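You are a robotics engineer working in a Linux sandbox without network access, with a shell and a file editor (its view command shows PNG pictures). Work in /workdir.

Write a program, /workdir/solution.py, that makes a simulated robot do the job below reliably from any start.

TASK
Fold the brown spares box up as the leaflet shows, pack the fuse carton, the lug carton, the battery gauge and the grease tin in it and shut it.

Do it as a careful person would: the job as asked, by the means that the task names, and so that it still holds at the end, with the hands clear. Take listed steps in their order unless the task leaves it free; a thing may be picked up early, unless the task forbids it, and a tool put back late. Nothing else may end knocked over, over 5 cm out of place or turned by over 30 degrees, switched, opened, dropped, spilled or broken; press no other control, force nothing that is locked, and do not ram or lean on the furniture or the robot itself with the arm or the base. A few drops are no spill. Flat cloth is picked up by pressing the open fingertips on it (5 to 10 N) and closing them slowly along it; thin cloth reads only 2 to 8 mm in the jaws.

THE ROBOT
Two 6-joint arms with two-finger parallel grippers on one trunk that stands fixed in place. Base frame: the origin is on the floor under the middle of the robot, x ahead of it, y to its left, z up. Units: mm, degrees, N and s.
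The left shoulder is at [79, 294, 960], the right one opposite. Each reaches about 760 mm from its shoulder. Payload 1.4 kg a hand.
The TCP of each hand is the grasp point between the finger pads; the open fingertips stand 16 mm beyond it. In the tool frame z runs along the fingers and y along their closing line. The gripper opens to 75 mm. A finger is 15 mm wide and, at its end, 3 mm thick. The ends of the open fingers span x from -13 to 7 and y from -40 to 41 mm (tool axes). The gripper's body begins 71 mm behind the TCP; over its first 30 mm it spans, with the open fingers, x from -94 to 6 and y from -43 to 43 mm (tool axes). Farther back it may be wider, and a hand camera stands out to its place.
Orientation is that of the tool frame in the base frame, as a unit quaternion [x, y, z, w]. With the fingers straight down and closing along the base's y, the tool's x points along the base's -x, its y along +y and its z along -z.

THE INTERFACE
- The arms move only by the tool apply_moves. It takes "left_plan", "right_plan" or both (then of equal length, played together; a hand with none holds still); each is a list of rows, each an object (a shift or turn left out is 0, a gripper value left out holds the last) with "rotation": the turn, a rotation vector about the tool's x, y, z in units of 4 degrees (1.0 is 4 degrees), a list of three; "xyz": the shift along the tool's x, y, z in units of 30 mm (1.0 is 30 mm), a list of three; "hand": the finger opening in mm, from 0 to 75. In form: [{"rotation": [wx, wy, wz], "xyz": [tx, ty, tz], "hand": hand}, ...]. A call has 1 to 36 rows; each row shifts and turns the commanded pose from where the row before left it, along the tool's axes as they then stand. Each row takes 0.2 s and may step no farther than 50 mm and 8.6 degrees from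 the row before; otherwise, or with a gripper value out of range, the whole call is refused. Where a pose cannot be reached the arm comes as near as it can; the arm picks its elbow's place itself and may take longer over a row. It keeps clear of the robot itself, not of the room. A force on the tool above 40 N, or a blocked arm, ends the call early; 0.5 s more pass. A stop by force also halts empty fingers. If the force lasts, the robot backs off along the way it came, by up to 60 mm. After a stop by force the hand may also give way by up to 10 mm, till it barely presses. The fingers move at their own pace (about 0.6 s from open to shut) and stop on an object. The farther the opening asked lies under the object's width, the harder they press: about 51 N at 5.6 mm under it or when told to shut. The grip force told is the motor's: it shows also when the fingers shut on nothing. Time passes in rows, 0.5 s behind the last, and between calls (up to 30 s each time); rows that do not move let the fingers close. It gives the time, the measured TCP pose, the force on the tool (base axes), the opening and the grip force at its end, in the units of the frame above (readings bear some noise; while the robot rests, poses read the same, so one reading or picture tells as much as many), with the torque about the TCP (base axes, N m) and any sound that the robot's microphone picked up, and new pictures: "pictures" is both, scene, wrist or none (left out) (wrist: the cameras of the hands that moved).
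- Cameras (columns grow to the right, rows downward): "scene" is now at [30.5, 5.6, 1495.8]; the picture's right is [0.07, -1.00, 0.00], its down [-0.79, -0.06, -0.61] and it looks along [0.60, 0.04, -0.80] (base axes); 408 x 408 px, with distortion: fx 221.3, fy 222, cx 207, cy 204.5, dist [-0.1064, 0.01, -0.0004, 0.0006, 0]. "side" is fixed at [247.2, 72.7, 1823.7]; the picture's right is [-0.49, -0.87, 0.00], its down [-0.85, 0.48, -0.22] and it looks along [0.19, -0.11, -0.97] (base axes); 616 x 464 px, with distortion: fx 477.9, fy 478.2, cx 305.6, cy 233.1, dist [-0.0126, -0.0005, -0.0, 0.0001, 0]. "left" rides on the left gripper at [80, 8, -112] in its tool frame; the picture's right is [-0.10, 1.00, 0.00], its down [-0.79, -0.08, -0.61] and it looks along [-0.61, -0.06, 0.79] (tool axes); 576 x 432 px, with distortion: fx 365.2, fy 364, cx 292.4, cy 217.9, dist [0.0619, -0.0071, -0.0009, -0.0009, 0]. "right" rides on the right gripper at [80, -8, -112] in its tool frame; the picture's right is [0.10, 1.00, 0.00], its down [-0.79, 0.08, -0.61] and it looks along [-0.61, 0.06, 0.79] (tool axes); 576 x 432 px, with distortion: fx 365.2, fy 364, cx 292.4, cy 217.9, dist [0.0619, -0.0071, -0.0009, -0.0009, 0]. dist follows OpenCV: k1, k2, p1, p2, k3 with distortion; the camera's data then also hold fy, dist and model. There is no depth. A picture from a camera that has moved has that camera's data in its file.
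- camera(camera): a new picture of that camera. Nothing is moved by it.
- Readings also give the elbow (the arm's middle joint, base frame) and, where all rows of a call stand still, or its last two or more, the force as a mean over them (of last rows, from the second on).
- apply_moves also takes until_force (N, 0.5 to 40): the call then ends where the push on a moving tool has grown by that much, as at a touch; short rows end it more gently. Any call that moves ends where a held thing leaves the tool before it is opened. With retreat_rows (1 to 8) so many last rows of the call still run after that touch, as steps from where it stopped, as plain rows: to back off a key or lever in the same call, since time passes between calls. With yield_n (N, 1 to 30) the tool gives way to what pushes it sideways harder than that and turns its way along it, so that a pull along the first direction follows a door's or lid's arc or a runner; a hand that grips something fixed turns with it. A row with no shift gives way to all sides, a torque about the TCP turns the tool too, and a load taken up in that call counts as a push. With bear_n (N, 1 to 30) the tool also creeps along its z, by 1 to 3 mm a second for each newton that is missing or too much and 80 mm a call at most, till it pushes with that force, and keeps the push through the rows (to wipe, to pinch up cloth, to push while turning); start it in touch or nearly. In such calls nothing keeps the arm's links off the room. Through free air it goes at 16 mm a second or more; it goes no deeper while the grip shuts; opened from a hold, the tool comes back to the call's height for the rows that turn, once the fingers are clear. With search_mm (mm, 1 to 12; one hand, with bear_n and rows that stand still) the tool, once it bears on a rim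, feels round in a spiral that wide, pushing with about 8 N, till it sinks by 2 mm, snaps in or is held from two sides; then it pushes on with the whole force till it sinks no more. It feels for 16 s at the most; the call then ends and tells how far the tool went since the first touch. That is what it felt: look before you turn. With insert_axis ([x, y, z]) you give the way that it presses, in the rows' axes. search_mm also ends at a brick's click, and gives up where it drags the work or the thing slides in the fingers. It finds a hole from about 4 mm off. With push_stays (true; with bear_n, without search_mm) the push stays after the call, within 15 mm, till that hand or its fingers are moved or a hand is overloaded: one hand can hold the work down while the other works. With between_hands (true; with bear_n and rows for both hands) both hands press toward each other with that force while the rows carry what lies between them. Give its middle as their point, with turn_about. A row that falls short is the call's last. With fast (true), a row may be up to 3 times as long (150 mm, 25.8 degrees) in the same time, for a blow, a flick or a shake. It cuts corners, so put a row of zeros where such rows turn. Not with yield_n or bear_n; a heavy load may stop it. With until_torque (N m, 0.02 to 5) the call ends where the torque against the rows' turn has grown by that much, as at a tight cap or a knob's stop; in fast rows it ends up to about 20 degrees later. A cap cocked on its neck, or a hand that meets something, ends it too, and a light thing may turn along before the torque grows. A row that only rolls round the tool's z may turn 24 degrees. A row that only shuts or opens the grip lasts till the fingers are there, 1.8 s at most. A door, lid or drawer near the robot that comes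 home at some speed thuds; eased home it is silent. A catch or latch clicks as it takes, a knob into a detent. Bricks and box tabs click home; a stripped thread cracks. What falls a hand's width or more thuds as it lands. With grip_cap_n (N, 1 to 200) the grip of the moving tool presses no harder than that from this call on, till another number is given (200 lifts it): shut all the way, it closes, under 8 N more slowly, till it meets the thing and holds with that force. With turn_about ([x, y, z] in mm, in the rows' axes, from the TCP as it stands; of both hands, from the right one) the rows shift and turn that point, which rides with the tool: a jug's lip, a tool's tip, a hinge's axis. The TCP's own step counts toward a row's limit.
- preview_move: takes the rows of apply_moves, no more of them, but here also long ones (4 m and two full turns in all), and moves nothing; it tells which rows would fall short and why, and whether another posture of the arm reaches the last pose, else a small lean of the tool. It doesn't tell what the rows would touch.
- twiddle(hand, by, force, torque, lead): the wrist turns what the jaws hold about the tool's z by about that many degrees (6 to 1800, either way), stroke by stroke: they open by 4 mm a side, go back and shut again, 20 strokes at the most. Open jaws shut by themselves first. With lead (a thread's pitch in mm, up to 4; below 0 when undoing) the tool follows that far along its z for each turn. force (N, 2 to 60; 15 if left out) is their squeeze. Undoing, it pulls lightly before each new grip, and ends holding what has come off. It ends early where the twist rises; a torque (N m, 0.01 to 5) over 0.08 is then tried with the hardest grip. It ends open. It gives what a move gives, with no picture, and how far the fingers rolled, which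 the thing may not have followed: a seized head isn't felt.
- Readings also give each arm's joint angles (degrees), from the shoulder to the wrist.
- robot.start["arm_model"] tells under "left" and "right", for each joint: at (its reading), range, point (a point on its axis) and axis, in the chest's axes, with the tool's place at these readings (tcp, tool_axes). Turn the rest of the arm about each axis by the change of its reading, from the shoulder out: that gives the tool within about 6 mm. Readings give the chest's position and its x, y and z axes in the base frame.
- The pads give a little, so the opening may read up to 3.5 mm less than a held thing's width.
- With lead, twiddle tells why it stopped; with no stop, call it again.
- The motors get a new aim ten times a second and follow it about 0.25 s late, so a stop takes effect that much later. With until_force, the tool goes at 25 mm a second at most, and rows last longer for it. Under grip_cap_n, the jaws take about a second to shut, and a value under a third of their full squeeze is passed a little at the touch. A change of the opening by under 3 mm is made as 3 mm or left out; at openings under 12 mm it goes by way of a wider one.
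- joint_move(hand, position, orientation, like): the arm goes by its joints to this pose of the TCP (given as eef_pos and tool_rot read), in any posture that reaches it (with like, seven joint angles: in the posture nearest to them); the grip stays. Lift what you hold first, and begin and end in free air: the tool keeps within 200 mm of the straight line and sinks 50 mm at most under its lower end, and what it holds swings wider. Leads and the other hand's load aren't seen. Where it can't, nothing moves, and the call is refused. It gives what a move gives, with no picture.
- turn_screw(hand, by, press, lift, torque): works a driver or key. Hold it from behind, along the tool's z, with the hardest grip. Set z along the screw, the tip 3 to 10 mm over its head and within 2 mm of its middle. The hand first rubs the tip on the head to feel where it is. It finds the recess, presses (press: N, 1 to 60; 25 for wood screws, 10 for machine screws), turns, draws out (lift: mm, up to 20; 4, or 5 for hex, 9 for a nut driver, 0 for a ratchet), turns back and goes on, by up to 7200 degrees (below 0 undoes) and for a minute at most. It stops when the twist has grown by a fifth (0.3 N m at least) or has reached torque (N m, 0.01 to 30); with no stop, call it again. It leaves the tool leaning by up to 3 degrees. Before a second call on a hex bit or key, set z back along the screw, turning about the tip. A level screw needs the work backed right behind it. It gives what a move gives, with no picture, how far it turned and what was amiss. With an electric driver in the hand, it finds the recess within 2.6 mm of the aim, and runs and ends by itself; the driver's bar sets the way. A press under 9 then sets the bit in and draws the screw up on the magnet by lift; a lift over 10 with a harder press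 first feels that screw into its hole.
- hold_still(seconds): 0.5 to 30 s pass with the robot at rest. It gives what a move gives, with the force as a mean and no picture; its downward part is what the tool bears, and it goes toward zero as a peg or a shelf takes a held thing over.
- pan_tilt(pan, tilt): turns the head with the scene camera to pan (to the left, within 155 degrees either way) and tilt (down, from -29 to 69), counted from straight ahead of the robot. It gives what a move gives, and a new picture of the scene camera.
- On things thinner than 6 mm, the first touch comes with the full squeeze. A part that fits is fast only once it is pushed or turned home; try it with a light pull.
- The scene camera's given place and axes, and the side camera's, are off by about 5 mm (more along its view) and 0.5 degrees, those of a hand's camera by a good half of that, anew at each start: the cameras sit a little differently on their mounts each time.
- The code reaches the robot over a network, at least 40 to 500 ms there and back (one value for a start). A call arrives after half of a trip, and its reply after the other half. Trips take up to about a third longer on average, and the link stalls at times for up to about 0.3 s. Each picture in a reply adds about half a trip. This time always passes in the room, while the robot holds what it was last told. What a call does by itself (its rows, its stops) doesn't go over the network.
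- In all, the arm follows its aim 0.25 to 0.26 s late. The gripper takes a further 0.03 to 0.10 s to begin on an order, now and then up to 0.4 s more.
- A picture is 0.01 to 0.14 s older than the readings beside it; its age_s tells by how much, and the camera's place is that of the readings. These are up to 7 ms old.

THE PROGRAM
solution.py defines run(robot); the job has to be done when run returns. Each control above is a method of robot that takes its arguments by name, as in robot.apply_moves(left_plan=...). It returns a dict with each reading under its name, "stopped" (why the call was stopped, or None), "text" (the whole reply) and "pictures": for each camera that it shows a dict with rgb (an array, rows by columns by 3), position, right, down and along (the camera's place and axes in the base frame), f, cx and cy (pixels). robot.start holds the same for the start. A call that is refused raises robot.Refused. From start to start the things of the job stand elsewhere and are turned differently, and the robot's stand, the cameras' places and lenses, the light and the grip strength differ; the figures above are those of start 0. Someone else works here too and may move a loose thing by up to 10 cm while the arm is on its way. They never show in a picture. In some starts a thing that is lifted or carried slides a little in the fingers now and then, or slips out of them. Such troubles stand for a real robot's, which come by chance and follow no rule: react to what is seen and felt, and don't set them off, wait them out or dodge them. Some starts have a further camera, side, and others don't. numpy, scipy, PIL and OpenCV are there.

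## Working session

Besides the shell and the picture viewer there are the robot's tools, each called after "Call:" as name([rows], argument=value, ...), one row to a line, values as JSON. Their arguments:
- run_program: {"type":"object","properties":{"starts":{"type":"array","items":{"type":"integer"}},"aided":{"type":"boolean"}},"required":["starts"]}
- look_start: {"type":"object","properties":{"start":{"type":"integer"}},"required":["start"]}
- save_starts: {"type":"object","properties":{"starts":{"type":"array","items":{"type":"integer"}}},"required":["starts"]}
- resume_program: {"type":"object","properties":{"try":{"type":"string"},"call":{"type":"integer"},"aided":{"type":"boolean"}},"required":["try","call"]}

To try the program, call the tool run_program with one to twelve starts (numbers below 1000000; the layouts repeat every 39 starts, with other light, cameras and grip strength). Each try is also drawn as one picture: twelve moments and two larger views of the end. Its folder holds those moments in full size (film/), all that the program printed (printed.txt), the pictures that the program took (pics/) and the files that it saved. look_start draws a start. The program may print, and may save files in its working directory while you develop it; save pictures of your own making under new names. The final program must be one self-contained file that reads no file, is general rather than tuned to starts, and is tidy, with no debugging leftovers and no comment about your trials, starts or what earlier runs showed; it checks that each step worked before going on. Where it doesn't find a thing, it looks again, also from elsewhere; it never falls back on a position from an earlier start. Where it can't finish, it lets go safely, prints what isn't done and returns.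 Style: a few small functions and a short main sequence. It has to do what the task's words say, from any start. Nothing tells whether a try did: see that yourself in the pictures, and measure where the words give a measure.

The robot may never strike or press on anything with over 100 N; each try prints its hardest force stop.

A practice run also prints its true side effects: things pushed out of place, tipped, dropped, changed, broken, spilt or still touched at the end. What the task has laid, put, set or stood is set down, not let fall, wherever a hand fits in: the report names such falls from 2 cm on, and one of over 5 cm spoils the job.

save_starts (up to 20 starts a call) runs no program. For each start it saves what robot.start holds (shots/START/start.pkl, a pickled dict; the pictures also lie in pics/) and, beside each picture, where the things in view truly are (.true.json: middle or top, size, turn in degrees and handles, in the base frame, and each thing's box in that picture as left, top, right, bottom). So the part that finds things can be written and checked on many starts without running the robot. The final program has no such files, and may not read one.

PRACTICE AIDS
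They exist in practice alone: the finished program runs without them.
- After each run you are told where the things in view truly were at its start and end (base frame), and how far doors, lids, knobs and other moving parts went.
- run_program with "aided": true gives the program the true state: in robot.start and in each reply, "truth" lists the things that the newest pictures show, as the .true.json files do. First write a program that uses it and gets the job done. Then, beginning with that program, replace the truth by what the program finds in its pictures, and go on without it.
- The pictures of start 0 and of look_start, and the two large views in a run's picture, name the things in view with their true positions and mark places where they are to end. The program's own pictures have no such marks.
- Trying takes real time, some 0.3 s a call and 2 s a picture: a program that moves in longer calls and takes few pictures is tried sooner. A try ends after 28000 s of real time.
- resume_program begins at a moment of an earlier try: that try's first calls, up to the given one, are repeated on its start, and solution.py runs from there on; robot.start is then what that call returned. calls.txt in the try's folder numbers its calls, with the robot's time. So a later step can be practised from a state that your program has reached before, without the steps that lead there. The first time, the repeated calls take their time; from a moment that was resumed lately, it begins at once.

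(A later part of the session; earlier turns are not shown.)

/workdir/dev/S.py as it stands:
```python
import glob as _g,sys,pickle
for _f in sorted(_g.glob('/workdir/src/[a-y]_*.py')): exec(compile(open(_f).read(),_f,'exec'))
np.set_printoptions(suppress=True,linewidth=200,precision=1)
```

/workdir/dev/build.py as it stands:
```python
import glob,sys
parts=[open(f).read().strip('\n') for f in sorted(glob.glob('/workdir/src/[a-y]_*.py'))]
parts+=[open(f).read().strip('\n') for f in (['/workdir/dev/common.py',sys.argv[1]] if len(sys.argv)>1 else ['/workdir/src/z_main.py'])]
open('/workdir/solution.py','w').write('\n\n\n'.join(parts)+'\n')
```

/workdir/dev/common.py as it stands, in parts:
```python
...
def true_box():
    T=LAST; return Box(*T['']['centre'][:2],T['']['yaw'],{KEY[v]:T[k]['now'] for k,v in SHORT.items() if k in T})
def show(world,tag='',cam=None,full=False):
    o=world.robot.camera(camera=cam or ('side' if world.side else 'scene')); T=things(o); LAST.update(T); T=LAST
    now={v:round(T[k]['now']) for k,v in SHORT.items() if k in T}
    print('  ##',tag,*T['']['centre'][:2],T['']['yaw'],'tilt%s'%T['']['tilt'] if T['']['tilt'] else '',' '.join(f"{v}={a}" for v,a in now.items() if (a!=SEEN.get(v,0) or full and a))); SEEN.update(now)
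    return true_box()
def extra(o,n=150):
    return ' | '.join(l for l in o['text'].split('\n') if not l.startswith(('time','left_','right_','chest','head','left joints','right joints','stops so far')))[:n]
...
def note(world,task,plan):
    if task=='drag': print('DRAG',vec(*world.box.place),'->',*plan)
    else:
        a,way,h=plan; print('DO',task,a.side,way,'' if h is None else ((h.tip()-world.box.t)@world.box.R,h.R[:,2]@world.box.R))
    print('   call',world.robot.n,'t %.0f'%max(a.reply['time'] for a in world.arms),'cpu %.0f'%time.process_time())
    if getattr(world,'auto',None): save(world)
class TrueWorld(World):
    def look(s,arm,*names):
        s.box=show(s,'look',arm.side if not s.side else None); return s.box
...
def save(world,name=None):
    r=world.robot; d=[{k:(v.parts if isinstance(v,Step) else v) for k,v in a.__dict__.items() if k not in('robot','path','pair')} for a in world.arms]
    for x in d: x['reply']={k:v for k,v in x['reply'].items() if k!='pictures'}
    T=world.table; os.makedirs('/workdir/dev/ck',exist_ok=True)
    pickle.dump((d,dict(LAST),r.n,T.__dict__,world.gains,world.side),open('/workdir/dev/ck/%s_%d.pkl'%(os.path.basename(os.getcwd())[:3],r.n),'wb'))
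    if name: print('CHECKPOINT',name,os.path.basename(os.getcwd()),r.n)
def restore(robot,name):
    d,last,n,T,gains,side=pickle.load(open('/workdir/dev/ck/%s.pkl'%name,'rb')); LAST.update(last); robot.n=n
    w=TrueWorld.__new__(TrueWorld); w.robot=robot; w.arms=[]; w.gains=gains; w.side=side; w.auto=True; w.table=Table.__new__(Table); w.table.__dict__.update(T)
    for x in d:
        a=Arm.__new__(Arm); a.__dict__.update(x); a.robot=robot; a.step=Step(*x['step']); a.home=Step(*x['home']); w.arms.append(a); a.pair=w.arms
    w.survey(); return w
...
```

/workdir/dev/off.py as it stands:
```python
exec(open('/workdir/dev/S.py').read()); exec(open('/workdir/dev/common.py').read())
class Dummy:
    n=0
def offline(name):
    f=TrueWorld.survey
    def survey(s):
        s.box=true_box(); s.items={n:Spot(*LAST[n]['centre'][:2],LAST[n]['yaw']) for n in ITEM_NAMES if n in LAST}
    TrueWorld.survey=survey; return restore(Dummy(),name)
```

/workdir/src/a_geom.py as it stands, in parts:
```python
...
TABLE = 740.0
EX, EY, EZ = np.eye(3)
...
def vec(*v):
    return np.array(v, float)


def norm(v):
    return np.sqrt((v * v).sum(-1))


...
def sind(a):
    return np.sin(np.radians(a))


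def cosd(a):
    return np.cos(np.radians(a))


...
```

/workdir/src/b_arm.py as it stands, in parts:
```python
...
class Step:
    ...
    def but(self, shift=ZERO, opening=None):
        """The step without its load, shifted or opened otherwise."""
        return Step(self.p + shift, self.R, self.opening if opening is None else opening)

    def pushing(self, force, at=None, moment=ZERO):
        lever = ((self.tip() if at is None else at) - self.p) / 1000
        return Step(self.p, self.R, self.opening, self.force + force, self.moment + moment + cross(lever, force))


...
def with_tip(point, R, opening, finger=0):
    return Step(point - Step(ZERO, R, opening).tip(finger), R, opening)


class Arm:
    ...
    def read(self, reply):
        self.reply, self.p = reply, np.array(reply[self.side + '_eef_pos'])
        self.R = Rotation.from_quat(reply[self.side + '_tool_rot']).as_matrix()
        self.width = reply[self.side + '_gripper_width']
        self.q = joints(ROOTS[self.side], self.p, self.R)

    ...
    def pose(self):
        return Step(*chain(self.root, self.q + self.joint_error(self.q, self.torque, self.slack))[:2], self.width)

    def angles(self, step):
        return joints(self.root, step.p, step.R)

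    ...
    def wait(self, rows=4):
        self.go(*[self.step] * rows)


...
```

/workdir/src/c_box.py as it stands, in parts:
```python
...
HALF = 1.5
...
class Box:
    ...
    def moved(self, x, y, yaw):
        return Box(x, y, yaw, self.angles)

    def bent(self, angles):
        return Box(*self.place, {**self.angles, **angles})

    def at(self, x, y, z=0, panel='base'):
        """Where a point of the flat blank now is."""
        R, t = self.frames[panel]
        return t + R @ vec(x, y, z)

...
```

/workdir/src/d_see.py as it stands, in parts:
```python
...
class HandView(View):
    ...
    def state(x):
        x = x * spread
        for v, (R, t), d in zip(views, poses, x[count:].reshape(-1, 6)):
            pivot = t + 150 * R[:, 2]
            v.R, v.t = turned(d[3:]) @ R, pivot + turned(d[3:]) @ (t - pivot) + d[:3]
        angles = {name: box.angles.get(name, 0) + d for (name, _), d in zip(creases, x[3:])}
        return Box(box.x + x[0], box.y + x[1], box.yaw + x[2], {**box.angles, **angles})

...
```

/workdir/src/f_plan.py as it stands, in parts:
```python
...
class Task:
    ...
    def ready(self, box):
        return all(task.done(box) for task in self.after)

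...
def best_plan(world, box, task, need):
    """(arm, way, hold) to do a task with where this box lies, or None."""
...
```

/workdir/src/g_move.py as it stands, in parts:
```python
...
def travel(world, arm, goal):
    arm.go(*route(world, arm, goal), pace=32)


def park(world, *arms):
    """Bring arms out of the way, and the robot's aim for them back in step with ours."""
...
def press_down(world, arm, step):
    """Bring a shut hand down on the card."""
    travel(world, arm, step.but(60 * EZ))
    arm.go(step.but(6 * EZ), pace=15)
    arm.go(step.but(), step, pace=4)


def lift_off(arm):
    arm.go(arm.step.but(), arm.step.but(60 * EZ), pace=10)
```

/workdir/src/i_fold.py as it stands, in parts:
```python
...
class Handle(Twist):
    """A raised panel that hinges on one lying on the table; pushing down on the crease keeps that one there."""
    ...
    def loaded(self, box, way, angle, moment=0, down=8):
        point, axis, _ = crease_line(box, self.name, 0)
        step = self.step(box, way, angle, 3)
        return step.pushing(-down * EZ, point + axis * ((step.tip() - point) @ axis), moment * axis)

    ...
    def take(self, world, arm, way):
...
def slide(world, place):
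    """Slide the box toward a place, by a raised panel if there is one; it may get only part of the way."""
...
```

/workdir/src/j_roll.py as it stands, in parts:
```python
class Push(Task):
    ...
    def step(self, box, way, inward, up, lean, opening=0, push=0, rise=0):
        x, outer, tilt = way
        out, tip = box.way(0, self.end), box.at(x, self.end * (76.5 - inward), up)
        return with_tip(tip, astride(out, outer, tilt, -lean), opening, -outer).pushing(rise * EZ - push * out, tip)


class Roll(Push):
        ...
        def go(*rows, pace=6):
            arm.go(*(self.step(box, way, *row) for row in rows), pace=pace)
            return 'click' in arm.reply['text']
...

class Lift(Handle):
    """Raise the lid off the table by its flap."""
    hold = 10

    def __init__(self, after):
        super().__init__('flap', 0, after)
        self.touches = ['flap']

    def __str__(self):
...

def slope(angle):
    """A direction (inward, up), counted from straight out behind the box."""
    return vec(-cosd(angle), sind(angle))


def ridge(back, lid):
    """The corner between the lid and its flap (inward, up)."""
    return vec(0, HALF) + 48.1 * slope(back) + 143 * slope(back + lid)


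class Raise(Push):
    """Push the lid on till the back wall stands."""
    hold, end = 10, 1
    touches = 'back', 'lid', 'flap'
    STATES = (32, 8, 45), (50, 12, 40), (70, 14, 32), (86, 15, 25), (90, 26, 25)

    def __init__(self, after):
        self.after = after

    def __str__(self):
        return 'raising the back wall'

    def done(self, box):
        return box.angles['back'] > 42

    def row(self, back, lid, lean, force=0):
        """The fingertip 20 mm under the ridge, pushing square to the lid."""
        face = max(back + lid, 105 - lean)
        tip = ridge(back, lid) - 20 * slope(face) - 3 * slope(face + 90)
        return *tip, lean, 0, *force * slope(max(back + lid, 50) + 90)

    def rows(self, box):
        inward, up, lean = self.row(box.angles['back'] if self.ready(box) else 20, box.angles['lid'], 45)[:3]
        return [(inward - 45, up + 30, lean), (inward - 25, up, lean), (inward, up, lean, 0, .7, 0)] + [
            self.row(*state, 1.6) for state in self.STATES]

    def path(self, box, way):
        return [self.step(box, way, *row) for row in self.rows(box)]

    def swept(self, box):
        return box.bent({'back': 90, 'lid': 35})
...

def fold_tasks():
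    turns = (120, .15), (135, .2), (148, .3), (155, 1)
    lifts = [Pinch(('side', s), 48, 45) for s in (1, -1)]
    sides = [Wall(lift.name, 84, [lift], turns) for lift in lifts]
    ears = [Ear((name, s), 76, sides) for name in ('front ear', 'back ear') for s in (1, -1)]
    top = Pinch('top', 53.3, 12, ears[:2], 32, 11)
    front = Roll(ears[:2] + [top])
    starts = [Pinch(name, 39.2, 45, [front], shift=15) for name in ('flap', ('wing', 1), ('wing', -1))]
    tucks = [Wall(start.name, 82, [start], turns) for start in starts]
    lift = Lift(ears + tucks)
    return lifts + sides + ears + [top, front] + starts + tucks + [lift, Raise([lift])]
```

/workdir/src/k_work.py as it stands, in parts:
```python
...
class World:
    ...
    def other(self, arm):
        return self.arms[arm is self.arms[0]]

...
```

```bash
cd /workdir && python3 - <<'E'
s=open('src/j_roll.py').read()
i=s.index('class Lift(Handle):'); j=s.index('def fold_tasks():')
open('old/lift_raise.py','w').write(s[i:j])
s=s[:i]+'''def slope(angle):
    """A direction (inward, up), counted from straight out behind the box."""
    return vec(-cosd(angle), sind(angle))


def on_lid(back, lid, flap, along):
    """A fingertip's place (inward, up) on the outside of the flap, or for along below 0, of the lid."""
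    angle = back + lid + flap * (along > 0)
    return vec(0, HALF) + 48.1 * slope(back) + 143 * slope(back + lid) + along * slope(angle) - 2.5 * slope(angle + 90)


class Raise(Push):
    """Push the lid up by its flap till the back wall stands."""
    hold, end = 10, 1
    touches = 'back', 'lid', 'flap'
    STATES = (15, 6), (32, 9), (50, 12), (70, 14), (86, 16), (90, 26)

    def __init__(self, after):
        self.after = after

    def __str__(self):
        return 'raising the back wall'

    def done(self, box):
        return box.angles['back'] > 30

    def row(self, back, lid, flap, force=0, off=0):
        normal = slope(back + lid + flap + 90)
        tip = on_lid(back, lid, flap, 20) - off * (normal if normal[1] < 0 else vec(1, 0))
        return *tip, np.interp(back + lid, (40, 115), (48, 20)), 0, *force * normal

    def rows(self, box):
        back, lid, flap = (box.angles[name] for name in ('back', 'lid', 'flap')) if self.ready(box) else self.expected
        inward, up, *rest = start = self.row(back, lid, flap, 0, 22)
        return [(inward - 20, up + 35, *rest), start, self.row(back, lid, flap, 1)] + [
            self.row(*state, flap + 10, 2.2) for state in self.STATES if sum(state) > back + lid + 8]

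    expected = 0, 0, 55

    def path(self, box, way):
        return [self.step(box, way, *row) for row in self.rows(box)]

    def swept(self, box):
        return box.bent({'back': 90, 'lid': 30, 'flap': 65})

    def holds(self, way):
        return [(x, y) for y in (0, -20, 20) for x in (0, 40, -40)]

    def push(self, world, arm, way, hold):
        press_down(world, world.other(arm), hold)
        travel(world, arm, self.path(world.box, way)[0])
        box = world.look(arm, 'back', 'lid', 'flap')
        arm.go(*Raise.path(self, box, way)[:len(Raise.rows(self, box))], pace=8)
        return box

    def do(self, world, arm, way, hold):
        box = self.push(world, arm, way, hold)
        arm.go(*(self.step(box, way, *self.row(*state, box.angles['flap'])) for state in self.STATES[4:1:-1]))
        arm.go(arm.step.but(box.way(0, 40, 25)))
        world.look(arm, 'back', 'lid')
        lift_off(world.other(arm))


class Shut(Raise):
    """Bring the lid down with one finger on it and one on its flap, which that finger tucks in."""
    touches = 'back', 'lid', 'flap', 'top', 'inner', 'front', ('wing', 1), ('wing', -1)
    expected, held = (48, 8, 55), -5
    DOWN = [(90, 32, 62, 20, 14, 0, 3), (90, 45, 66, 22, 18, 0, 2.7), (88, 62, 72, 26, 34, -.7, 3),
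            (86, 72, 78, 29, 48, -1.5, 3.3), (86, 78, 85, 29, 62, -2, 4)]

    def __str__(self):
        return 'shutting the lid'

    def done(self, box):
        return box.angles['back'] + box.angles['lid'] > 172

    def astride(self, back, lid, flap, ahead, behind, push, down):
        front, rear = on_lid(back, lid, flap, ahead), on_lid(back, lid, flap, -behind)
        return *front, np.degrees(np.arctan2(*(front - rear)[::-1])), norm(front - rear) - 3, push, -down

    def path(self, box, way):
        return super().path(box, way) + [self.step(box, way, *self.astride(*state)) for state in self.DOWN]

    def holds(self, way):
        return [(0, y) for y in (0, -20, 20)]


'''+s[j:]
s=s.replace("arm.go(*Raise.path(self, box, way)[:len(Raise.rows(self, box))], pace=8)","arm.go(*Raise.path(self, box, way), pace=8)")
open('src/j_roll.py','w').write(s)
E
cat > dev/t22.py <<'E'
def trial(robot):
    w=restore(robot,'054_1701'); R=Raise([]); S=Shut([]); slide(w,vec(395,20,178)); w.survey()
    H=Handle('flap'); H.path=lambda b,way:Handle.path(H,b,way)+[H.loaded(b.bent({'back':0,'lid':0}),way,35,-.2)]
    arm,way,_=best_plan(w,w.box,H,0); del H.path; box=H.take(w,arm,way); flat=box.bent({'back':0,'lid':0})
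    arm.go(H.loaded(flat,way,80),H.loaded(flat,way,55,-.15),H.loaded(flat,way,35,-.22),pace=6); show(w)
    arm.go(H.loaded(flat,way,52,0,3),H.step(box.bent({'back':14}),way,52,3)); arm.grip=0; arm.go(arm.step.but(opening=30)); arm.go(arm.step.but(-45*arm.step.R[:,2])); w.look(arm); park(w,arm)
    plan=best_plan(w,w.box,R,0); note(w,R,plan); R.do(w,*plan); park(w,plan[0],w.other(plan[0])); w.survey()
    plan=best_plan(w,w.box,S,0); note(w,S,plan); arm,way,hold=plan; h=w.other(arm)
    def st(tag=''):
        p=arm.pose(); t=(p.tip(-way[1])-box.at(0,76.5))@box.R*(1,-1,1); e=(arm.step.tip(-way[1])-box.at(0,76.5))@box.R*(1,-1,1); r=(p.tip(way[1])-box.at(0,76.5))@box.R*(1,-1,1)
        print(tag,'aim',e[1:],'F',(arm.step.force@box.R*(1,-1,1))[1:],'front',t[1:],'rear',r[1:],'w%.0f'%arm.width,extra(arm.reply,60),end=''); show(w)
    box=S.push(w,arm,way,hold); st()
    h.go(h.step.but(),pace=4); st('eased'); h.go(h.step.but(-55*h.step.R[:,2])); w.box=S.swept(box); park(w,h); st('free'); save(w,'free')
    for s in S.path(box,way)[-5:]: arm.go(s,pace=6); st()
    save(w,'over')
    p=arm.pose(); tip=p.tip(way[1]); R0=arm.step.R; op=arm.step.opening
    for i in range(7):
        arm.go(with_tip(tip,R0,op-3.2*i,way[1]).pushing(box.way(0,2.5,-10),tip),pace=3); st()
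        if arm.pose().tip(way[1])[2]<TABLE+58: break
    tip=arm.pose().tip(way[1]); R1=S.step(box,way,0,0,15).R
    arm.go(with_tip(tip,R1,arm.step.opening,way[1]).pushing(-10*EZ,tip),pace=5); st('rolled')
    arm.go(with_tip(tip,R1,0,way[1]).pushing(-10*EZ,tip),pace=5); arm.wait(); st('closed'); save(w,'pressed')
    for up in (0,10,60): arm.go(arm.step.but(up*EZ),pace=4); st()
    for i in range(3): robot.hold_still(seconds=20); show(w,'end',full=True)
E
python3 dev/build.py dev/t22.py; cd dev; cat > o2.py <<'E'
exec(open('off.py').read())
w=offline('054_1701'); R=Raise([]); S=Shut([R]); w.box=w.box.moved(391,22,179)
H=Handle('flap'); H.path=lambda b,way:Handle.path(H,b,way)+[H.loaded(b.bent({'back':0,'lid':0}),way,35,-.2)]
print(best_plan(w,w.box,H,0))
w.box=w.box.bent({'back':14,'flap':52}); print(np.array(R.rows(w.box))); print(best_plan(w,w.box,R,0))
w.box=w.box.bent({'back':45,'lid':8}); print(np.array(S.rows(w.box)+[S.astride(*s) for s in S.DOWN])); print(best_plan(w,w.box,S,0))
E
python3 o2.py
```

```text
(<__main__.Arm object at 0x7f85cfb4a5d0>, (array([  0. , 286.6]), -30, 1), None)
[[-238.9   96.8   48.     0.     0.     0. ]
 [-218.9   61.8   48.     0.     0.     0. ]
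 [-196.9   61.8   48.     0.     0.9    0.4]
 [-184.9   84.7   48.     0.     2.2    0.3]
 [-146.7  140.9   47.6    0.     2.1   -0.5]
 [ -88.9  182.6   39.8    0.     1.8   -1.2]
 [ -16.2  202.2   31.6    0.     1.2   -1.8]
 [  44.9  197.3   24.9    0.     0.6   -2.1]
 [  82.6  181.3   20.     0.     0.1   -2.2]]
(<__main__.Arm object at 0x7f85cfb4a5d0>, (0, -1, 0), <__main__.Step object at 0x7f85cf3407d0>)
[[-158.6  210.4   43.1    0.     0.    -0. ]
 [-138.6  175.4   43.1    0.     0.    -0. ]
 [-117.3  169.7   43.1    0.     1.    -0.3]
 [ -88.9  182.6   39.8    0.     1.8   -1.2]
 [ -16.2  202.2   31.6    0.     1.2   -1.8]
 [  44.9  197.3   24.9    0.     0.6   -2.1]
 [  82.6  181.3   20.     0.     0.1   -2.2]
 [  95.9  172.    21.4   28.9    0.    -3. ]
 [ 122.6  145.2    8.6   33.3    0.    -2.7]
 [ 143.2  105.5   -0.8   48.7   -0.7   -3. ]
 [ 147.5   80.4   -6.3   61.1   -1.5   -3.3]
 [ 146.8   62.7   -8.9   70.9   -2.    -4. ]]
(<__main__.Arm object at 0x7f85cfb4a5d0>, (0, -1, -15), <__main__.Step object at 0x7f85cf340850>)
```

Call:
resume_program(try="054_start0", call=1701, aided=true)

```text
start 0: the program ran to its end; ended at 4008 s after 81 calls; force stops 0; side effects: none; picture: runs/060_start0/film.png
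truly, at the start (base frame, mm): brown spares box middle [416.0, 65.0, 741.0], turned -169.0 degrees; fuse carton middle [366.0, 419.0, 749.0], turned 59.0 degrees; brown spares box inside top [416.0, 64.0, 743.0], turned -169.0 degrees; lug carton middle [524.0, 359.0, 750.0], turned -31.0 degrees; battery gauge middle [457.0, -380.0, 750.0], turned 108.0 degrees; grease tin middle [522.0, -293.0, 749.0], turned 139.0 degrees; brown spares box inner wall middle [385.0, 217.0, 741.0], turned to 0.0 degrees (shut 90.0, open 0.0); brown spares box wall top middle [390.0, 191.0, 741.0], turned to -0.0 degrees (shut 90.0, open 0.0); brown spares box front wall middle [396.0, 164.0, 741.0], turned to -0.0 degrees (shut 90.0, open 0.0); brown spares box right front ear middle [277.0, 142.0, 741.0], turned to -0.0 degrees (shut 90.0, open 0.0); brown spares box right side middle [297.0, 42.0, 741.0], turned to 0.0 degrees (shut 90.0, open 0.0); brown spares box left front ear middle [514.0, 189.0, 741.0], turned to -0.0 degrees (shut 90.0, open 0.0); brown spares box left side middle [534.0, 89.0, 741.0], turned to 0.0 degrees (shut 90.0, open 0.0); brown spares box back wall middle [435.0, -33.0, 741.0], turned to -0.0 degrees (shut 90.0, open 0.0); brown spares box right back ear middle [317.0, -57.0, 741.0], turned to 0.0 degrees (shut 90.0, open 0.0); brown spares box left back ear middle [553.0, -9.0, 741.0], turned to 0.0 degrees (shut 90.0, open 0.0)
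truly, at the end (base frame, mm): brown spares box middle [392.0, 11.0, 741.0], turned -180.0 degrees; fuse carton middle [366.0, 419.0, 749.0], turned 59.0 degrees; brown spares box inside top [392.0, 9.0, 743.0], turned -180.0 degrees; lug carton middle [524.0, 359.0, 750.0], turned -31.0 degrees; battery gauge middle [457.0, -380.0, 750.0], turned 108.0 degrees; grease tin middle [522.0, -293.0, 749.0], turned 139.0 degrees; brown spares box right back ear middle [323.0, -66.0, 765.0], turned to 82.5 degrees (shut 90.0, open 0.0); brown spares box back wall middle [392.0, -89.0, 748.0], turned to 16.6 degrees (shut 90.0, open 0.0); brown spares box right side middle [296.0, 11.0, 766.0], turned to 90.4 degrees (shut 90.0, open 0.0); brown spares box left back ear middle [462.0, -64.0, 766.0], turned to 87.1 degrees (shut 90.0, open 0.0); brown spares box wall top middle [392.0, 84.0, 789.0], turned to 93.9 degrees (shut 90.0, open 0.0); brown spares box inner wall middle [392.0, 81.0, 765.0], turned to 85.3 degrees (shut 90.0, open 0.0); brown spares box front wall middle [392.0, 88.0, 766.0], turned to 89.4 degrees (shut 90.0, open 0.0); brown spares box left side middle [489.0, 11.0, 766.0], turned to 89.7 degrees (shut 90.0, open 0.0); brown spares box lid middle [392.0, -181.0, 775.0], turned to -0.9 degrees (shut 90.0, open 0.0); brown spares box right lid wing middle [300.0, -179.0, 793.0], turned to 89.2 degrees (shut 90.0, open 0.0)
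truly, parts that move: brown spares box inner wall turns from 90 (shut) to 0 (open) degrees: 0 at the start, 0 to 98 on the way, 85.3 at the end; brown spares box wall top turns from 90 (shut) to 0 (open) degrees: -0 at the start, -0 to 93.9 on the way, 93.9 at the end; brown spares box front wall turns from 90 (shut) to 0 (open) degrees: -0 at the start, -0 to 89.5 on the way, 89.4 at the end; brown spares box right front ear turns from 90 (shut) to 0 (open) degrees: -0 at the start, -0 to -0 on the way, -0 at the end; brown spares box right side turns from 90 (shut) to 0 (open) degrees: 0 at the start, 0 to 90.7 on the way, 90.4 at the end; brown spares box left front ear turns from 90 (shut) to 0 (open) degrees: -0 at the start, -0 to -0 on the way, -0 at the end; brown spares box left side turns from 90 (shut) to 0 (open) degrees: 0 at the start, 0 to 89.7 on the way, 89.7 at the end; brown spares box back wall turns from 90 (shut) to 0 (open) degrees: -0 at the start, -0 to 19.6 on the way, 16.6 at the end
```

```bash
cd /workdir; dev/p 200 | sed 's/np.float64//g; s/array//g'
```

```text
  ## survey 436.0 60.0 173.0  iw=98 wt=81 fw=90 rfe=90 lfe=92 rbe=87 lbe=86 rs=90 ls=89 bw=18 lid=-1 flap=85 rw=89 lw=91
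  ## look 436.0 60.0 173.0  
  ## look 391.0 21.0 179.0  rs=91 lid=-2
  ## survey 391.0 21.0 179.0  
  ## look 391.0 21.0 179.0  
  ##  385.0 12.0 179.0 tilt16 flap=34
  ## look 392.0 14.0 179.0  bw=17 flap=62
DO raising the back wall right (0, -1, 0) (([40.,  0.,  3.]), ([-0.4,  0.3, -0.9]))
   call 1726 t 3838 cpu 1
  ## look 394.0 13.0 179.0  iw=86 wt=93 fw=89 ls=90 flap=63
  ## look 394.0 13.0 179.0  iw=85 wt=94 bw=20 lid=0 flap=80
  ## survey 394.0 14.0 179.0  
DO shutting the lid right (0, -1, -15) (([  0., -20.,   3.]), ([-0.4,  0.3, -0.9]))
   call 1740 t 3880 cpu 1
  ## look 394.0 13.0 179.0  
 aim [ 81.7 171.5] F [-1. -2.] front [ 68.7 160.8] rear [ 65.9 159.9] w0   ##  394.0 13.0 179.0  rbe=88 bw=14 lid=-2
eased aim [ 81.7 171.5] F [-1. -2.] front [ 68.9 160.8] rear [ 66.  159.9] w0   ##  394.0 13.0 179.0  bw=15
free aim [ 81.7 171.5] F [-1. -2.] front [ 69.3 161.1] rear [ 66.4 160.2] w0   ##  394.0 13.0 179.0  
CHECKPOINT free 060_start0 1753
 aim [ 95.9 172. ] F [-0. -3.] front [ 84.6 157.9] rear [ 54.2 147.7] w29   ##  394.0 13.0 179.0  
 aim [122.6 145.2] F [-0.  -2.7] front [113.5 134.4] rear [ 78.7 130. ] w32   ##  394.0 13.0 179.0  
 aim [143.2 105.5] F [-0.7 -3. ] front [129.   93.5] rear [79.  96.3] w47   ##  394.0 13.0 179.0  lbe=87
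 aim [147.5  80.4] F [-1.5 -3.3] front [127.9  68.4] rear [64.8 79.1] w61   ##  394.0 13.0 179.0  
 aim [146.8  62.7] F [-2. -4.] front [123.2  48.6] rear [51.2 65.7] w71   ##  394.0 13.0 179.0  
CHECKPOINT over 060_start0 1763
 aim [124.2  54.3] F [ -2.5 -10. ] front [104.9  22.4] rear [32.5 38. ] w71   ##  394.0 13.0 179.0  
rolled aim [103.9  57.1] F [ -0. -10.] front [81.6 26.9] rear [ 8.9 13.4] w71   ##  394.0 11.0 179.0 tilt13 rbe=82
closed aim [35.4 38.7] F [ -0. -10.] front [ 7.  11.9] rear [ 4.1 11.5] w0   ##  392.0 8.0 -180.0 tilt15 rs=90 bw=16 lid=-1
CHECKPOINT pressed 060_start0 1770
 aim [35.4 38.7] F [-0.  0.] front [31.8 40. ] rear [28.9 39.2] w0   ##  392.0 11.0 -180.0  bw=17
 aim [35.4 48.7] F [-0.  0.] front [33.2 49.9] rear [30.3 49.1] w0   ##  392.0 11.0 -180.0  
 aim [ 35.4 108.7] F [-0.  0.] front [ 31.9 108.3] rear [ 29.  107.5] w0   ##  392.0 11.0 -180.0  
  ## end 392.0 11.0 -180.0  iw=85 wt=94 fw=89 rfe=90 lfe=92 rbe=82 lbe=87 rs=90 ls=90 bw=17 lid=-1 flap=80 rw=89 lw=91
  ## end 392.0 11.0 -180.0  iw=85 wt=94 fw=89 rfe=90 lfe=92 rbe=82 lbe=87 rs=90 ls=90 bw=17 lid=-1 flap=80 rw=89 lw=91
  ## end 392.0 11.0 -180.0  iw=85 wt=94 fw=89 rfe=90 lfe=92 rbe=82 lbe=87 rs=90 ls=90 bw=17 lid=-1 flap=80 rw=89 lw=91
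```

```bash
cd /workdir && python3 - <<'E'
s=open('src/j_roll.py').read()
i=s.index('def slope(angle):'); j=s.index('def fold_tasks():')
s=s[:i]+'''class Lift(Handle):
    """Raise the lid off the table by its flap."""
    hold = 10

    def __init__(self, after):
        super().__init__('flap', 0, after)
        self.touches = ['flap']

    def __str__(self):
        return 'raising the lid'

    def done(self, box):
        return box.angles['back'] + box.angles['lid'] > 14

    def raised(self, box, way, angle, force=1.5):
        box = box.bent({'back': .85 * angle, 'lid': .15 * angle})
        return self.step(box, way, 60, 3).pushing(force * box.way(0, 0, 1, 'lid'))

    def path(self, box, way):
        return super().path(box, way)[::2] + [self.raised(box, way, angle) for angle in (35, 66)]

    def holds(self, way):
        return [(x, y) for y in (30, 0, 55) for x in (0, 45, -45)]

    def do(self, world, arm, way, hold):
        press_down(world, world.other(arm), hold)
        box = self.take(world, arm, way)
        arm.go(*(self.raised(box, way, angle) for angle in np.linspace(6, 66, 11)), pace=10)
        arm.go(*(self.raised(box, way, angle, 0) for angle in (54, 42, 30)))
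        arm.grip = 0
        arm.go(arm.step.but(opening=55))
        arm.go(arm.step.but(-45 * arm.step.R[:, 2]))
        world.look(arm, 'back', 'lid')
        lift_off(world.other(arm))


def slope(angle):
    """A direction (inward, up), counted from straight out behind the box."""
    return vec(-cosd(angle), sind(angle))


def by_ridge(back, lid, angle, along):
    """A fingertip's place (inward, up) against a face that leaves the ridge of lid and flap at this angle."""
    return vec(0, HALF) + 48.1 * slope(back) + 143 * slope(back + lid) + along * slope(angle) - 3 * slope(angle + 90)


class Raise(Push):
    """Push the lid on till the back wall stands."""
    hold, end, expected = 10, 1, (20, 0)
    touches = 'back', 'lid', 'flap'
    STATES = (32, 8, 45), (50, 12, 40), (70, 14, 32), (86, 16, 25), (90, 26, 25)

    def __init__(self, after):
        self.after = after

    def __str__(self):
        return 'raising the back wall'

    def done(self, box):
        return box.angles['back'] > 32

    def row(self, back, lid, lean, force=0):
        """The fingertip 20 mm under the ridge, pushing square to the lid."""
        tip = by_ridge(back, lid, max(back + lid, 105 - lean), -20)
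        return *tip, lean, 0, *force * slope(max(back + lid, 50) + 90)

    def rows(self, box):
        back, lid = (box.angles['back'], box.angles['lid']) if self.ready(box) else self.expected
        inward, up, lean = self.row(back, lid, 45)[:3]
        return [(inward - 55, up + 30, lean), (inward - 30, up, lean), (inward, up, lean, 0, .7, 0)] + [
            self.row(*state, 1.6) for state in self.STATES if sum(state[:2]) > back + lid + 8]

    def path(self, box, way):
        return [self.step(box, way, *row) for row in self.rows(box)]

    def swept(self, box):
        return box.bent({'back': 90, 'lid': 35})

    def holds(self, way):
        return [(x, y) for y in (0, -20, 20) for x in (0, 40, -40)]

    def push(self, world, arm, way, hold):
        press_down(world, world.other(arm), hold)
        travel(world, arm, self.path(world.box, way)[0])
        box = world.look(arm, 'back', 'lid', 'flap')
        arm.go(*Raise.path(self, box, way), pace=8)
        return box

    def do(self, world, arm, way, hold):
        box = self.push(world, arm, way, hold)
        arm.go(*(self.step(box, way, *self.row(*state)) for state in self.STATES[3:0:-1]))
        arm.go(arm.step.but(box.way(0, 45, 15)))
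        world.look(arm, 'back', 'lid')
        lift_off(world.other(arm))


class Shut(Raise):
    """Bring the lid down with one finger on it and one on its flap, which that finger tucks in."""
    touches = 'back', 'lid', 'flap', 'top', 'inner', 'front', ('wing', 1), ('wing', -1)
    expected, held = (45, 8), -4
    DOWN = [(90, 27, 45, 5, 17, 1.2, 1.5), (90, 30, 66, 20, 14, 0, 3.5),
            (90, 45, 68, 22, 18, 0, 2.7), (88, 62, 72, 26, 34, -.7, 3), (86, 72, 78, 29, 48, -1.5, 3.3),
            (86, 78, 85, 29, 62, -2, 4)]

    def __str__(self):
        return 'shutting the lid'

    def done(self, box):
        return box.angles['back'] + box.angles['lid'] > 172

    def astride(self, back, lid, flap, ahead, behind, push, down):
        front, rear = by_ridge(back, lid, back + lid + flap, ahead), by_ridge(back, lid, back + lid, -behind)
        return *front, np.degrees(np.arctan2(*(front - rear)[::-1])), norm(front - rear) - 3, push, -down

    def path(self, box, way):
        return super().path(box, way) + [self.step(box, way, *self.astride(*state)) for state in self.DOWN]

    def holds(self, way):
        return [(0, y) for y in (0, -20, 20)]


'''+s[j:]
open('src/j_roll.py','w').write(s)
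s=open('dev/t22.py').read()
i=s.index("    H=Handle"); j=s.index("    plan=best_plan(w,w.box,R,0)")
s=s[:i]+'''    H=Lift([]); H.path=lambda b,way:Handle.path(H,b,way)+[H.loaded(b.bent({'back':25}),way,12,-.2,0)]
    arm,way,hold=best_plan(w,w.box,H,0); press_down(w,w.other(arm),hold); box=H.take(w,arm,way); up=box.bent({'back':25})
    arm.go(H.loaded(up,way,80,0,0),H.loaded(up,way,50,-.15,0),H.loaded(up,way,15,-.22,0),pace=6); show(w)
    arm.go(H.step(up,way,46,3),H.step(box,way,46,3)); arm.grip=0; arm.go(arm.step.but(opening=30)); arm.go(arm.step.but(-45*arm.step.R[:,2])); w.look(arm); lift_off(w.other(arm)); park(w,*w.arms)
'''+s[j:]
s=s.replace("box=S.push(w,arm,way,hold); st()","box=S.push(w,arm,way,hold); st(); save(w,'pushed')\n    for s in S.path(box,way)[-6:-4]: arm.go(s,pace=6); st()").replace("[-5:]","[-4:]")
s=s.replace("    save(w,'over')","    save(w,'over'); assert true_box().angles['lid']>50")
open('dev/t22.py','w').write(s)
E
python3 dev/build.py dev/t22.py; cd dev; cat > o2.py <<'E'
exec(open('off.py').read())
w=offline('054_1701'); R=Raise([]); S=Shut([R]); w.box=w.box.moved(391,22,179)
H=Lift([]); H.path=lambda b,way:Handle.path(H,b,way)+[H.loaded(b.bent({'back':25}),way,12,-.2,0)]
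print(best_plan(w,w.box,H,0))
w.box=w.box.bent({'back':14,'flap':52}); print(best_plan(w,w.box,R,0))
w.box=w.box.bent({'back':45,'lid':8}); print(np.array([S.astride(*s) for s in S.DOWN])); print(best_plan(w,w.box,S,0))
E
python3 o2.py
```

```text
(<__main__.Arm object at 0x7f9b2e63e5d0>, (array([  0. , 286.6]), 0, 1), <__main__.Step object at 0x7f9b2de35050>)
(<__main__.Arm object at 0x7f9b2e63e5d0>, (0, -1, 0), <__main__.Step object at 0x7f9b4827a150>)
[[ 68.7 181.4  52.   20.1   1.2  -1.5]
 [ 91.7 174.3  21.1  29.    0.   -3.5]
 [122.5 144.9   7.5  33.6   0.   -2.7]
 [143.5 105.9  -0.8  49.3  -0.7  -3. ]
 [147.9  80.7  -6.4  61.7  -1.5  -3.3]
 [147.3  62.9  -9.1  71.6  -2.   -4. ]]
(<__main__.Arm object at 0x7f9b2e63e5d0>, (0, -1, -15), <__main__.Step object at 0x7f9b2de35550>)
```

```bash
cd /workdir && python3 - <<'E'
s=open('src/j_roll.py').read()
s=s.replace("""[(90, 27, 45, 5, 17, 1.2, 1.5), (90, 30, 66, 20, 14, 0, 3.5),
            (90, 45, 68, 22, 18, 0, 2.7), (88, 62, 72, 26, 34, -.7, 3), (86, 72, 78, 29, 48, -1.5, 3.3),
            (86, 78, 85, 29, 62, -2, 4)]""","""[(90, 27, 60, 20, 14, 1.2, 1), (90, 30, 66, 20, 14, .3, 3.5), (90, 45, 68, 22, 18, 0, 2.7),
            (88, 62, 72, 26, 34, -.7, 3), (86, 72, 78, 29, 48, -1.5, 3.3), (86, 78, 85, 29, 62, -2, 4)]""")
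open('src/j_roll.py','w').write(s)
E
python3 dev/build.py dev/t22.py
```

```text
(no output)
```

Call:
resume_program(try="054_start0", call=1701, aided=true)

```text
start 0: the program ran to its end; ended at 3952 s after 69 calls; force stops 0; side effects: spares lid is still touched; spares flap is still touched; picture: runs/061_start0/film.png
truly, at the start (base frame, mm): brown spares box middle [416.0, 65.0, 741.0], turned -169.0 degrees; fuse carton middle [366.0, 419.0, 749.0], turned 59.0 degrees; brown spares box inside top [416.0, 64.0, 743.0], turned -169.0 degrees; lug carton middle [524.0, 359.0, 750.0], turned -31.0 degrees; battery gauge middle [457.0, -380.0, 750.0], turned 108.0 degrees; grease tin middle [522.0, -293.0, 749.0], turned 139.0 degrees; brown spares box inner wall middle [385.0, 217.0, 741.0], turned to 0.0 degrees (shut 90.0, open 0.0); brown spares box wall top middle [390.0, 191.0, 741.0], turned to -0.0 degrees (shut 90.0, open 0.0); brown spares box front wall middle [396.0, 164.0, 741.0], turned to -0.0 degrees (shut 90.0, open 0.0); brown spares box right front ear middle [277.0, 142.0, 741.0], turned to -0.0 degrees (shut 90.0, open 0.0); brown spares box right side middle [297.0, 42.0, 741.0], turned to 0.0 degrees (shut 90.0, open 0.0); brown spares box left front ear middle [514.0, 189.0, 741.0], turned to -0.0 degrees (shut 90.0, open 0.0); brown spares box left side middle [534.0, 89.0, 741.0], turned to 0.0 degrees (shut 90.0, open 0.0); brown spares box back wall middle [435.0, -33.0, 741.0], turned to -0.0 degrees (shut 90.0, open 0.0); brown spares box right back ear middle [317.0, -57.0, 741.0], turned to 0.0 degrees (shut 90.0, open 0.0); brown spares box left back ear middle [553.0, -9.0, 741.0], turned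 to 0.0 degrees (shut 90.0, open 0.0)
truly, at the end (base frame, mm): brown spares box middle [385.0, 245.0, 741.0], turned -172.0 degrees; fuse carton middle [366.0, 419.0, 749.0], turned 59.0 degrees; brown spares box inside top [386.0, 243.0, 743.0], turned -172.0 degrees; lug carton middle [524.0, 359.0, 750.0], turned -31.0 degrees; battery gauge middle [457.0, -380.0, 750.0], turned 108.0 degrees; grease tin middle [522.0, -293.0, 749.0], turned 139.0 degrees; brown spares box lid middle [403.0, 116.0, 847.0], turned to 17.7 degrees (shut 90.0, open 0.0); brown spares box right lid wing middle [309.0, 120.0, 856.0], turned to 89.2 degrees (shut 90.0, open 0.0); brown spares box back wall middle [398.0, 155.0, 761.0], turned to 52.5 degrees (shut 90.0, open 0.0); brown spares box lid flap middle [405.0, 102.0, 931.0], turned to 48.7 degrees (shut 90.0, open 0.0); brown spares box right back ear middle [327.0, 163.0, 765.0], turned to 90.0 degrees (shut 90.0, open 0.0); brown spares box left lid wing middle [492.0, 145.0, 856.0], turned to 91.2 degrees (shut 90.0, open 0.0); brown spares box left back ear middle [465.0, 182.0, 766.0], turned to 90.0 degrees (shut 90.0, open 0.0); brown spares box right side middle [290.0, 232.0, 766.0], turned to 90.6 degrees (shut 90.0, open 0.0); brown spares box left side middle [481.0, 258.0, 766.0], turned to 88.8 degrees (shut 90.0, open 0.0); brown spares box wall top middle [375.0, 318.0, 790.0], turned to 82.6 degrees (shut 90.0, open 0.0)
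truly, parts that move: brown spares box inner wall turns from 90 (shut) to 0 (open) degrees: 0 at the start, 0 to 98 on the way, 96.5 at the end; brown spares box wall top turns from 90 (shut) to 0 (open) degrees: -0 at the start, -0 to 82.6 on the way, 82.6 at the end; brown spares box front wall turns from 90 (shut) to 0 (open) degrees: -0 at the start, -0 to 89.5 on the way, 89.4 at the end; brown spares box right front ear turns from 90 (shut) to 0 (open) degrees: -0 at the start, -0 to -0 on the way, -0 at the end; brown spares box right side turns from 90 (shut) to 0 (open) degrees: 0 at the start, 0 to 90.7 on the way, 90.6 at the end; brown spares box left front ear turns from 90 (shut) to 0 (open) degrees: -0 at the start, -0 to -0 on the way, -0 at the end; brown spares box left side turns from 90 (shut) to 0 (open) degrees: 0 at the start, 0 to 88.8 on the way, 88.8 at the end; brown spares box back wall turns from 90 (shut) to 0 (open) degrees: -0 at the start, -0 to 90.5 on the way, 52.5 at the end
```

```bash
cd /workdir; dev/p 200 | sed 's/np.float64//g; s/array//g'
```

```text
  ## survey 436.0 60.0 173.0  iw=98 wt=81 fw=90 rfe=90 lfe=92 rbe=87 lbe=86 rs=90 ls=89 bw=18 lid=-1 flap=85 rw=89 lw=91
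  ## look 436.0 60.0 173.0  
  ## look 389.0 20.0 179.0  rs=91 bw=17 lid=-2
  ## survey 389.0 20.0 179.0  
  ## look 389.0 20.0 179.0  
  ##  389.0 18.0 179.0  bw=25 lid=0 flap=12
  ## look 389.0 18.0 179.0  bw=18 lid=-1 flap=43
DO raising the back wall right (0, -1, 0) (([  0., -20.,   3.]), ([-0.4,  0.3, -0.9]))
   call 1731 t 3857 cpu 1
  ## look 389.0 17.0 179.0  
  ## look 389.0 17.0 179.0  rbe=90 lbe=90 bw=40 lid=7 flap=44
  ## survey 389.0 17.0 179.0  
DO shutting the lid right (0, -1, -15) (([  0., -20.,   3.]), ([ 0.5,  0.5, -0.7]))
   call 1745 t 3900 cpu 1
  ## look 389.0 17.0 179.0  iw=97 wt=82 fw=89 bw=39
 aim [ 51.2 161.5] F [ 1.4 -0.7] front [ 48.7 161.1] rear [ 46.  159.8] w0   ##  389.0 18.0 179.0  bw=90 lid=23
CHECKPOINT pushed 061_start0 1753
 aim [ 84.7 181.1] F [ 1.2 -1. ] front [ 79.  175.5] rear [ 50.1 160.5] w30   ##  389.0 18.0 179.0  lid=30
 aim [ 91.7 174.3] F [ 0.3 -3.5] front [ 88.  170.4] rear [ 57.4 158.7] w30   ##  389.0 18.0 179.0  iw=96 wt=83 lid=34 flap=51
eased aim [ 91.7 174.3] F [ 0.3 -3.5] front [ 88.  170.4] rear [ 57.4 158.7] w30   ##  389.0 18.0 179.0  
free aim [ 91.7 174.3] F [ 0.3 -3.5] front [ 84.4 168.1] rear [ 53.7 157. ] w30   ##  393.0 39.0 -179.0  lid=28 flap=40
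CHECKPOINT free 061_start0 1762
 aim [122.5 144.9] F [-0.  -2.7] front [110.3 136.1] rear [ 74.9 132.5] w33   ##  400.0 122.0 173.0  bw=78 lid=23 flap=41
 aim [143.5 105.9] F [-0.7 -3. ] front [128.4  95.4] rear [76.  98.4] w50   ##  401.0 145.0 175.0  bw=82 lid=24
 aim [147.9  80.7] F [-1.5 -3.3] front [125.1  68.3] rear [63.7 79.4] w59   ##  388.0 240.0 -173.0  bw=56 lid=18
 aim [147.3  62.9] F [-2. -4.] front [122.1  49.4] rear [50.  66.9] w71   ##  385.0 245.0 -172.0  bw=52 flap=49
CHECKPOINT over 061_start0 1770
Traceback (most recent call last):
  File "solution.py", line 1603, in run
    try: trial(Counted(robot))
         ~~~~~^^^^^^^^^^^^^^^^
  File "solution.py", line 1624, in trial
    save(w,'over'); assert true_box().angles['lid']>50
                           ^^^^^^^^^^^^^^^^^^^^^^^^^^^
AssertionError
```

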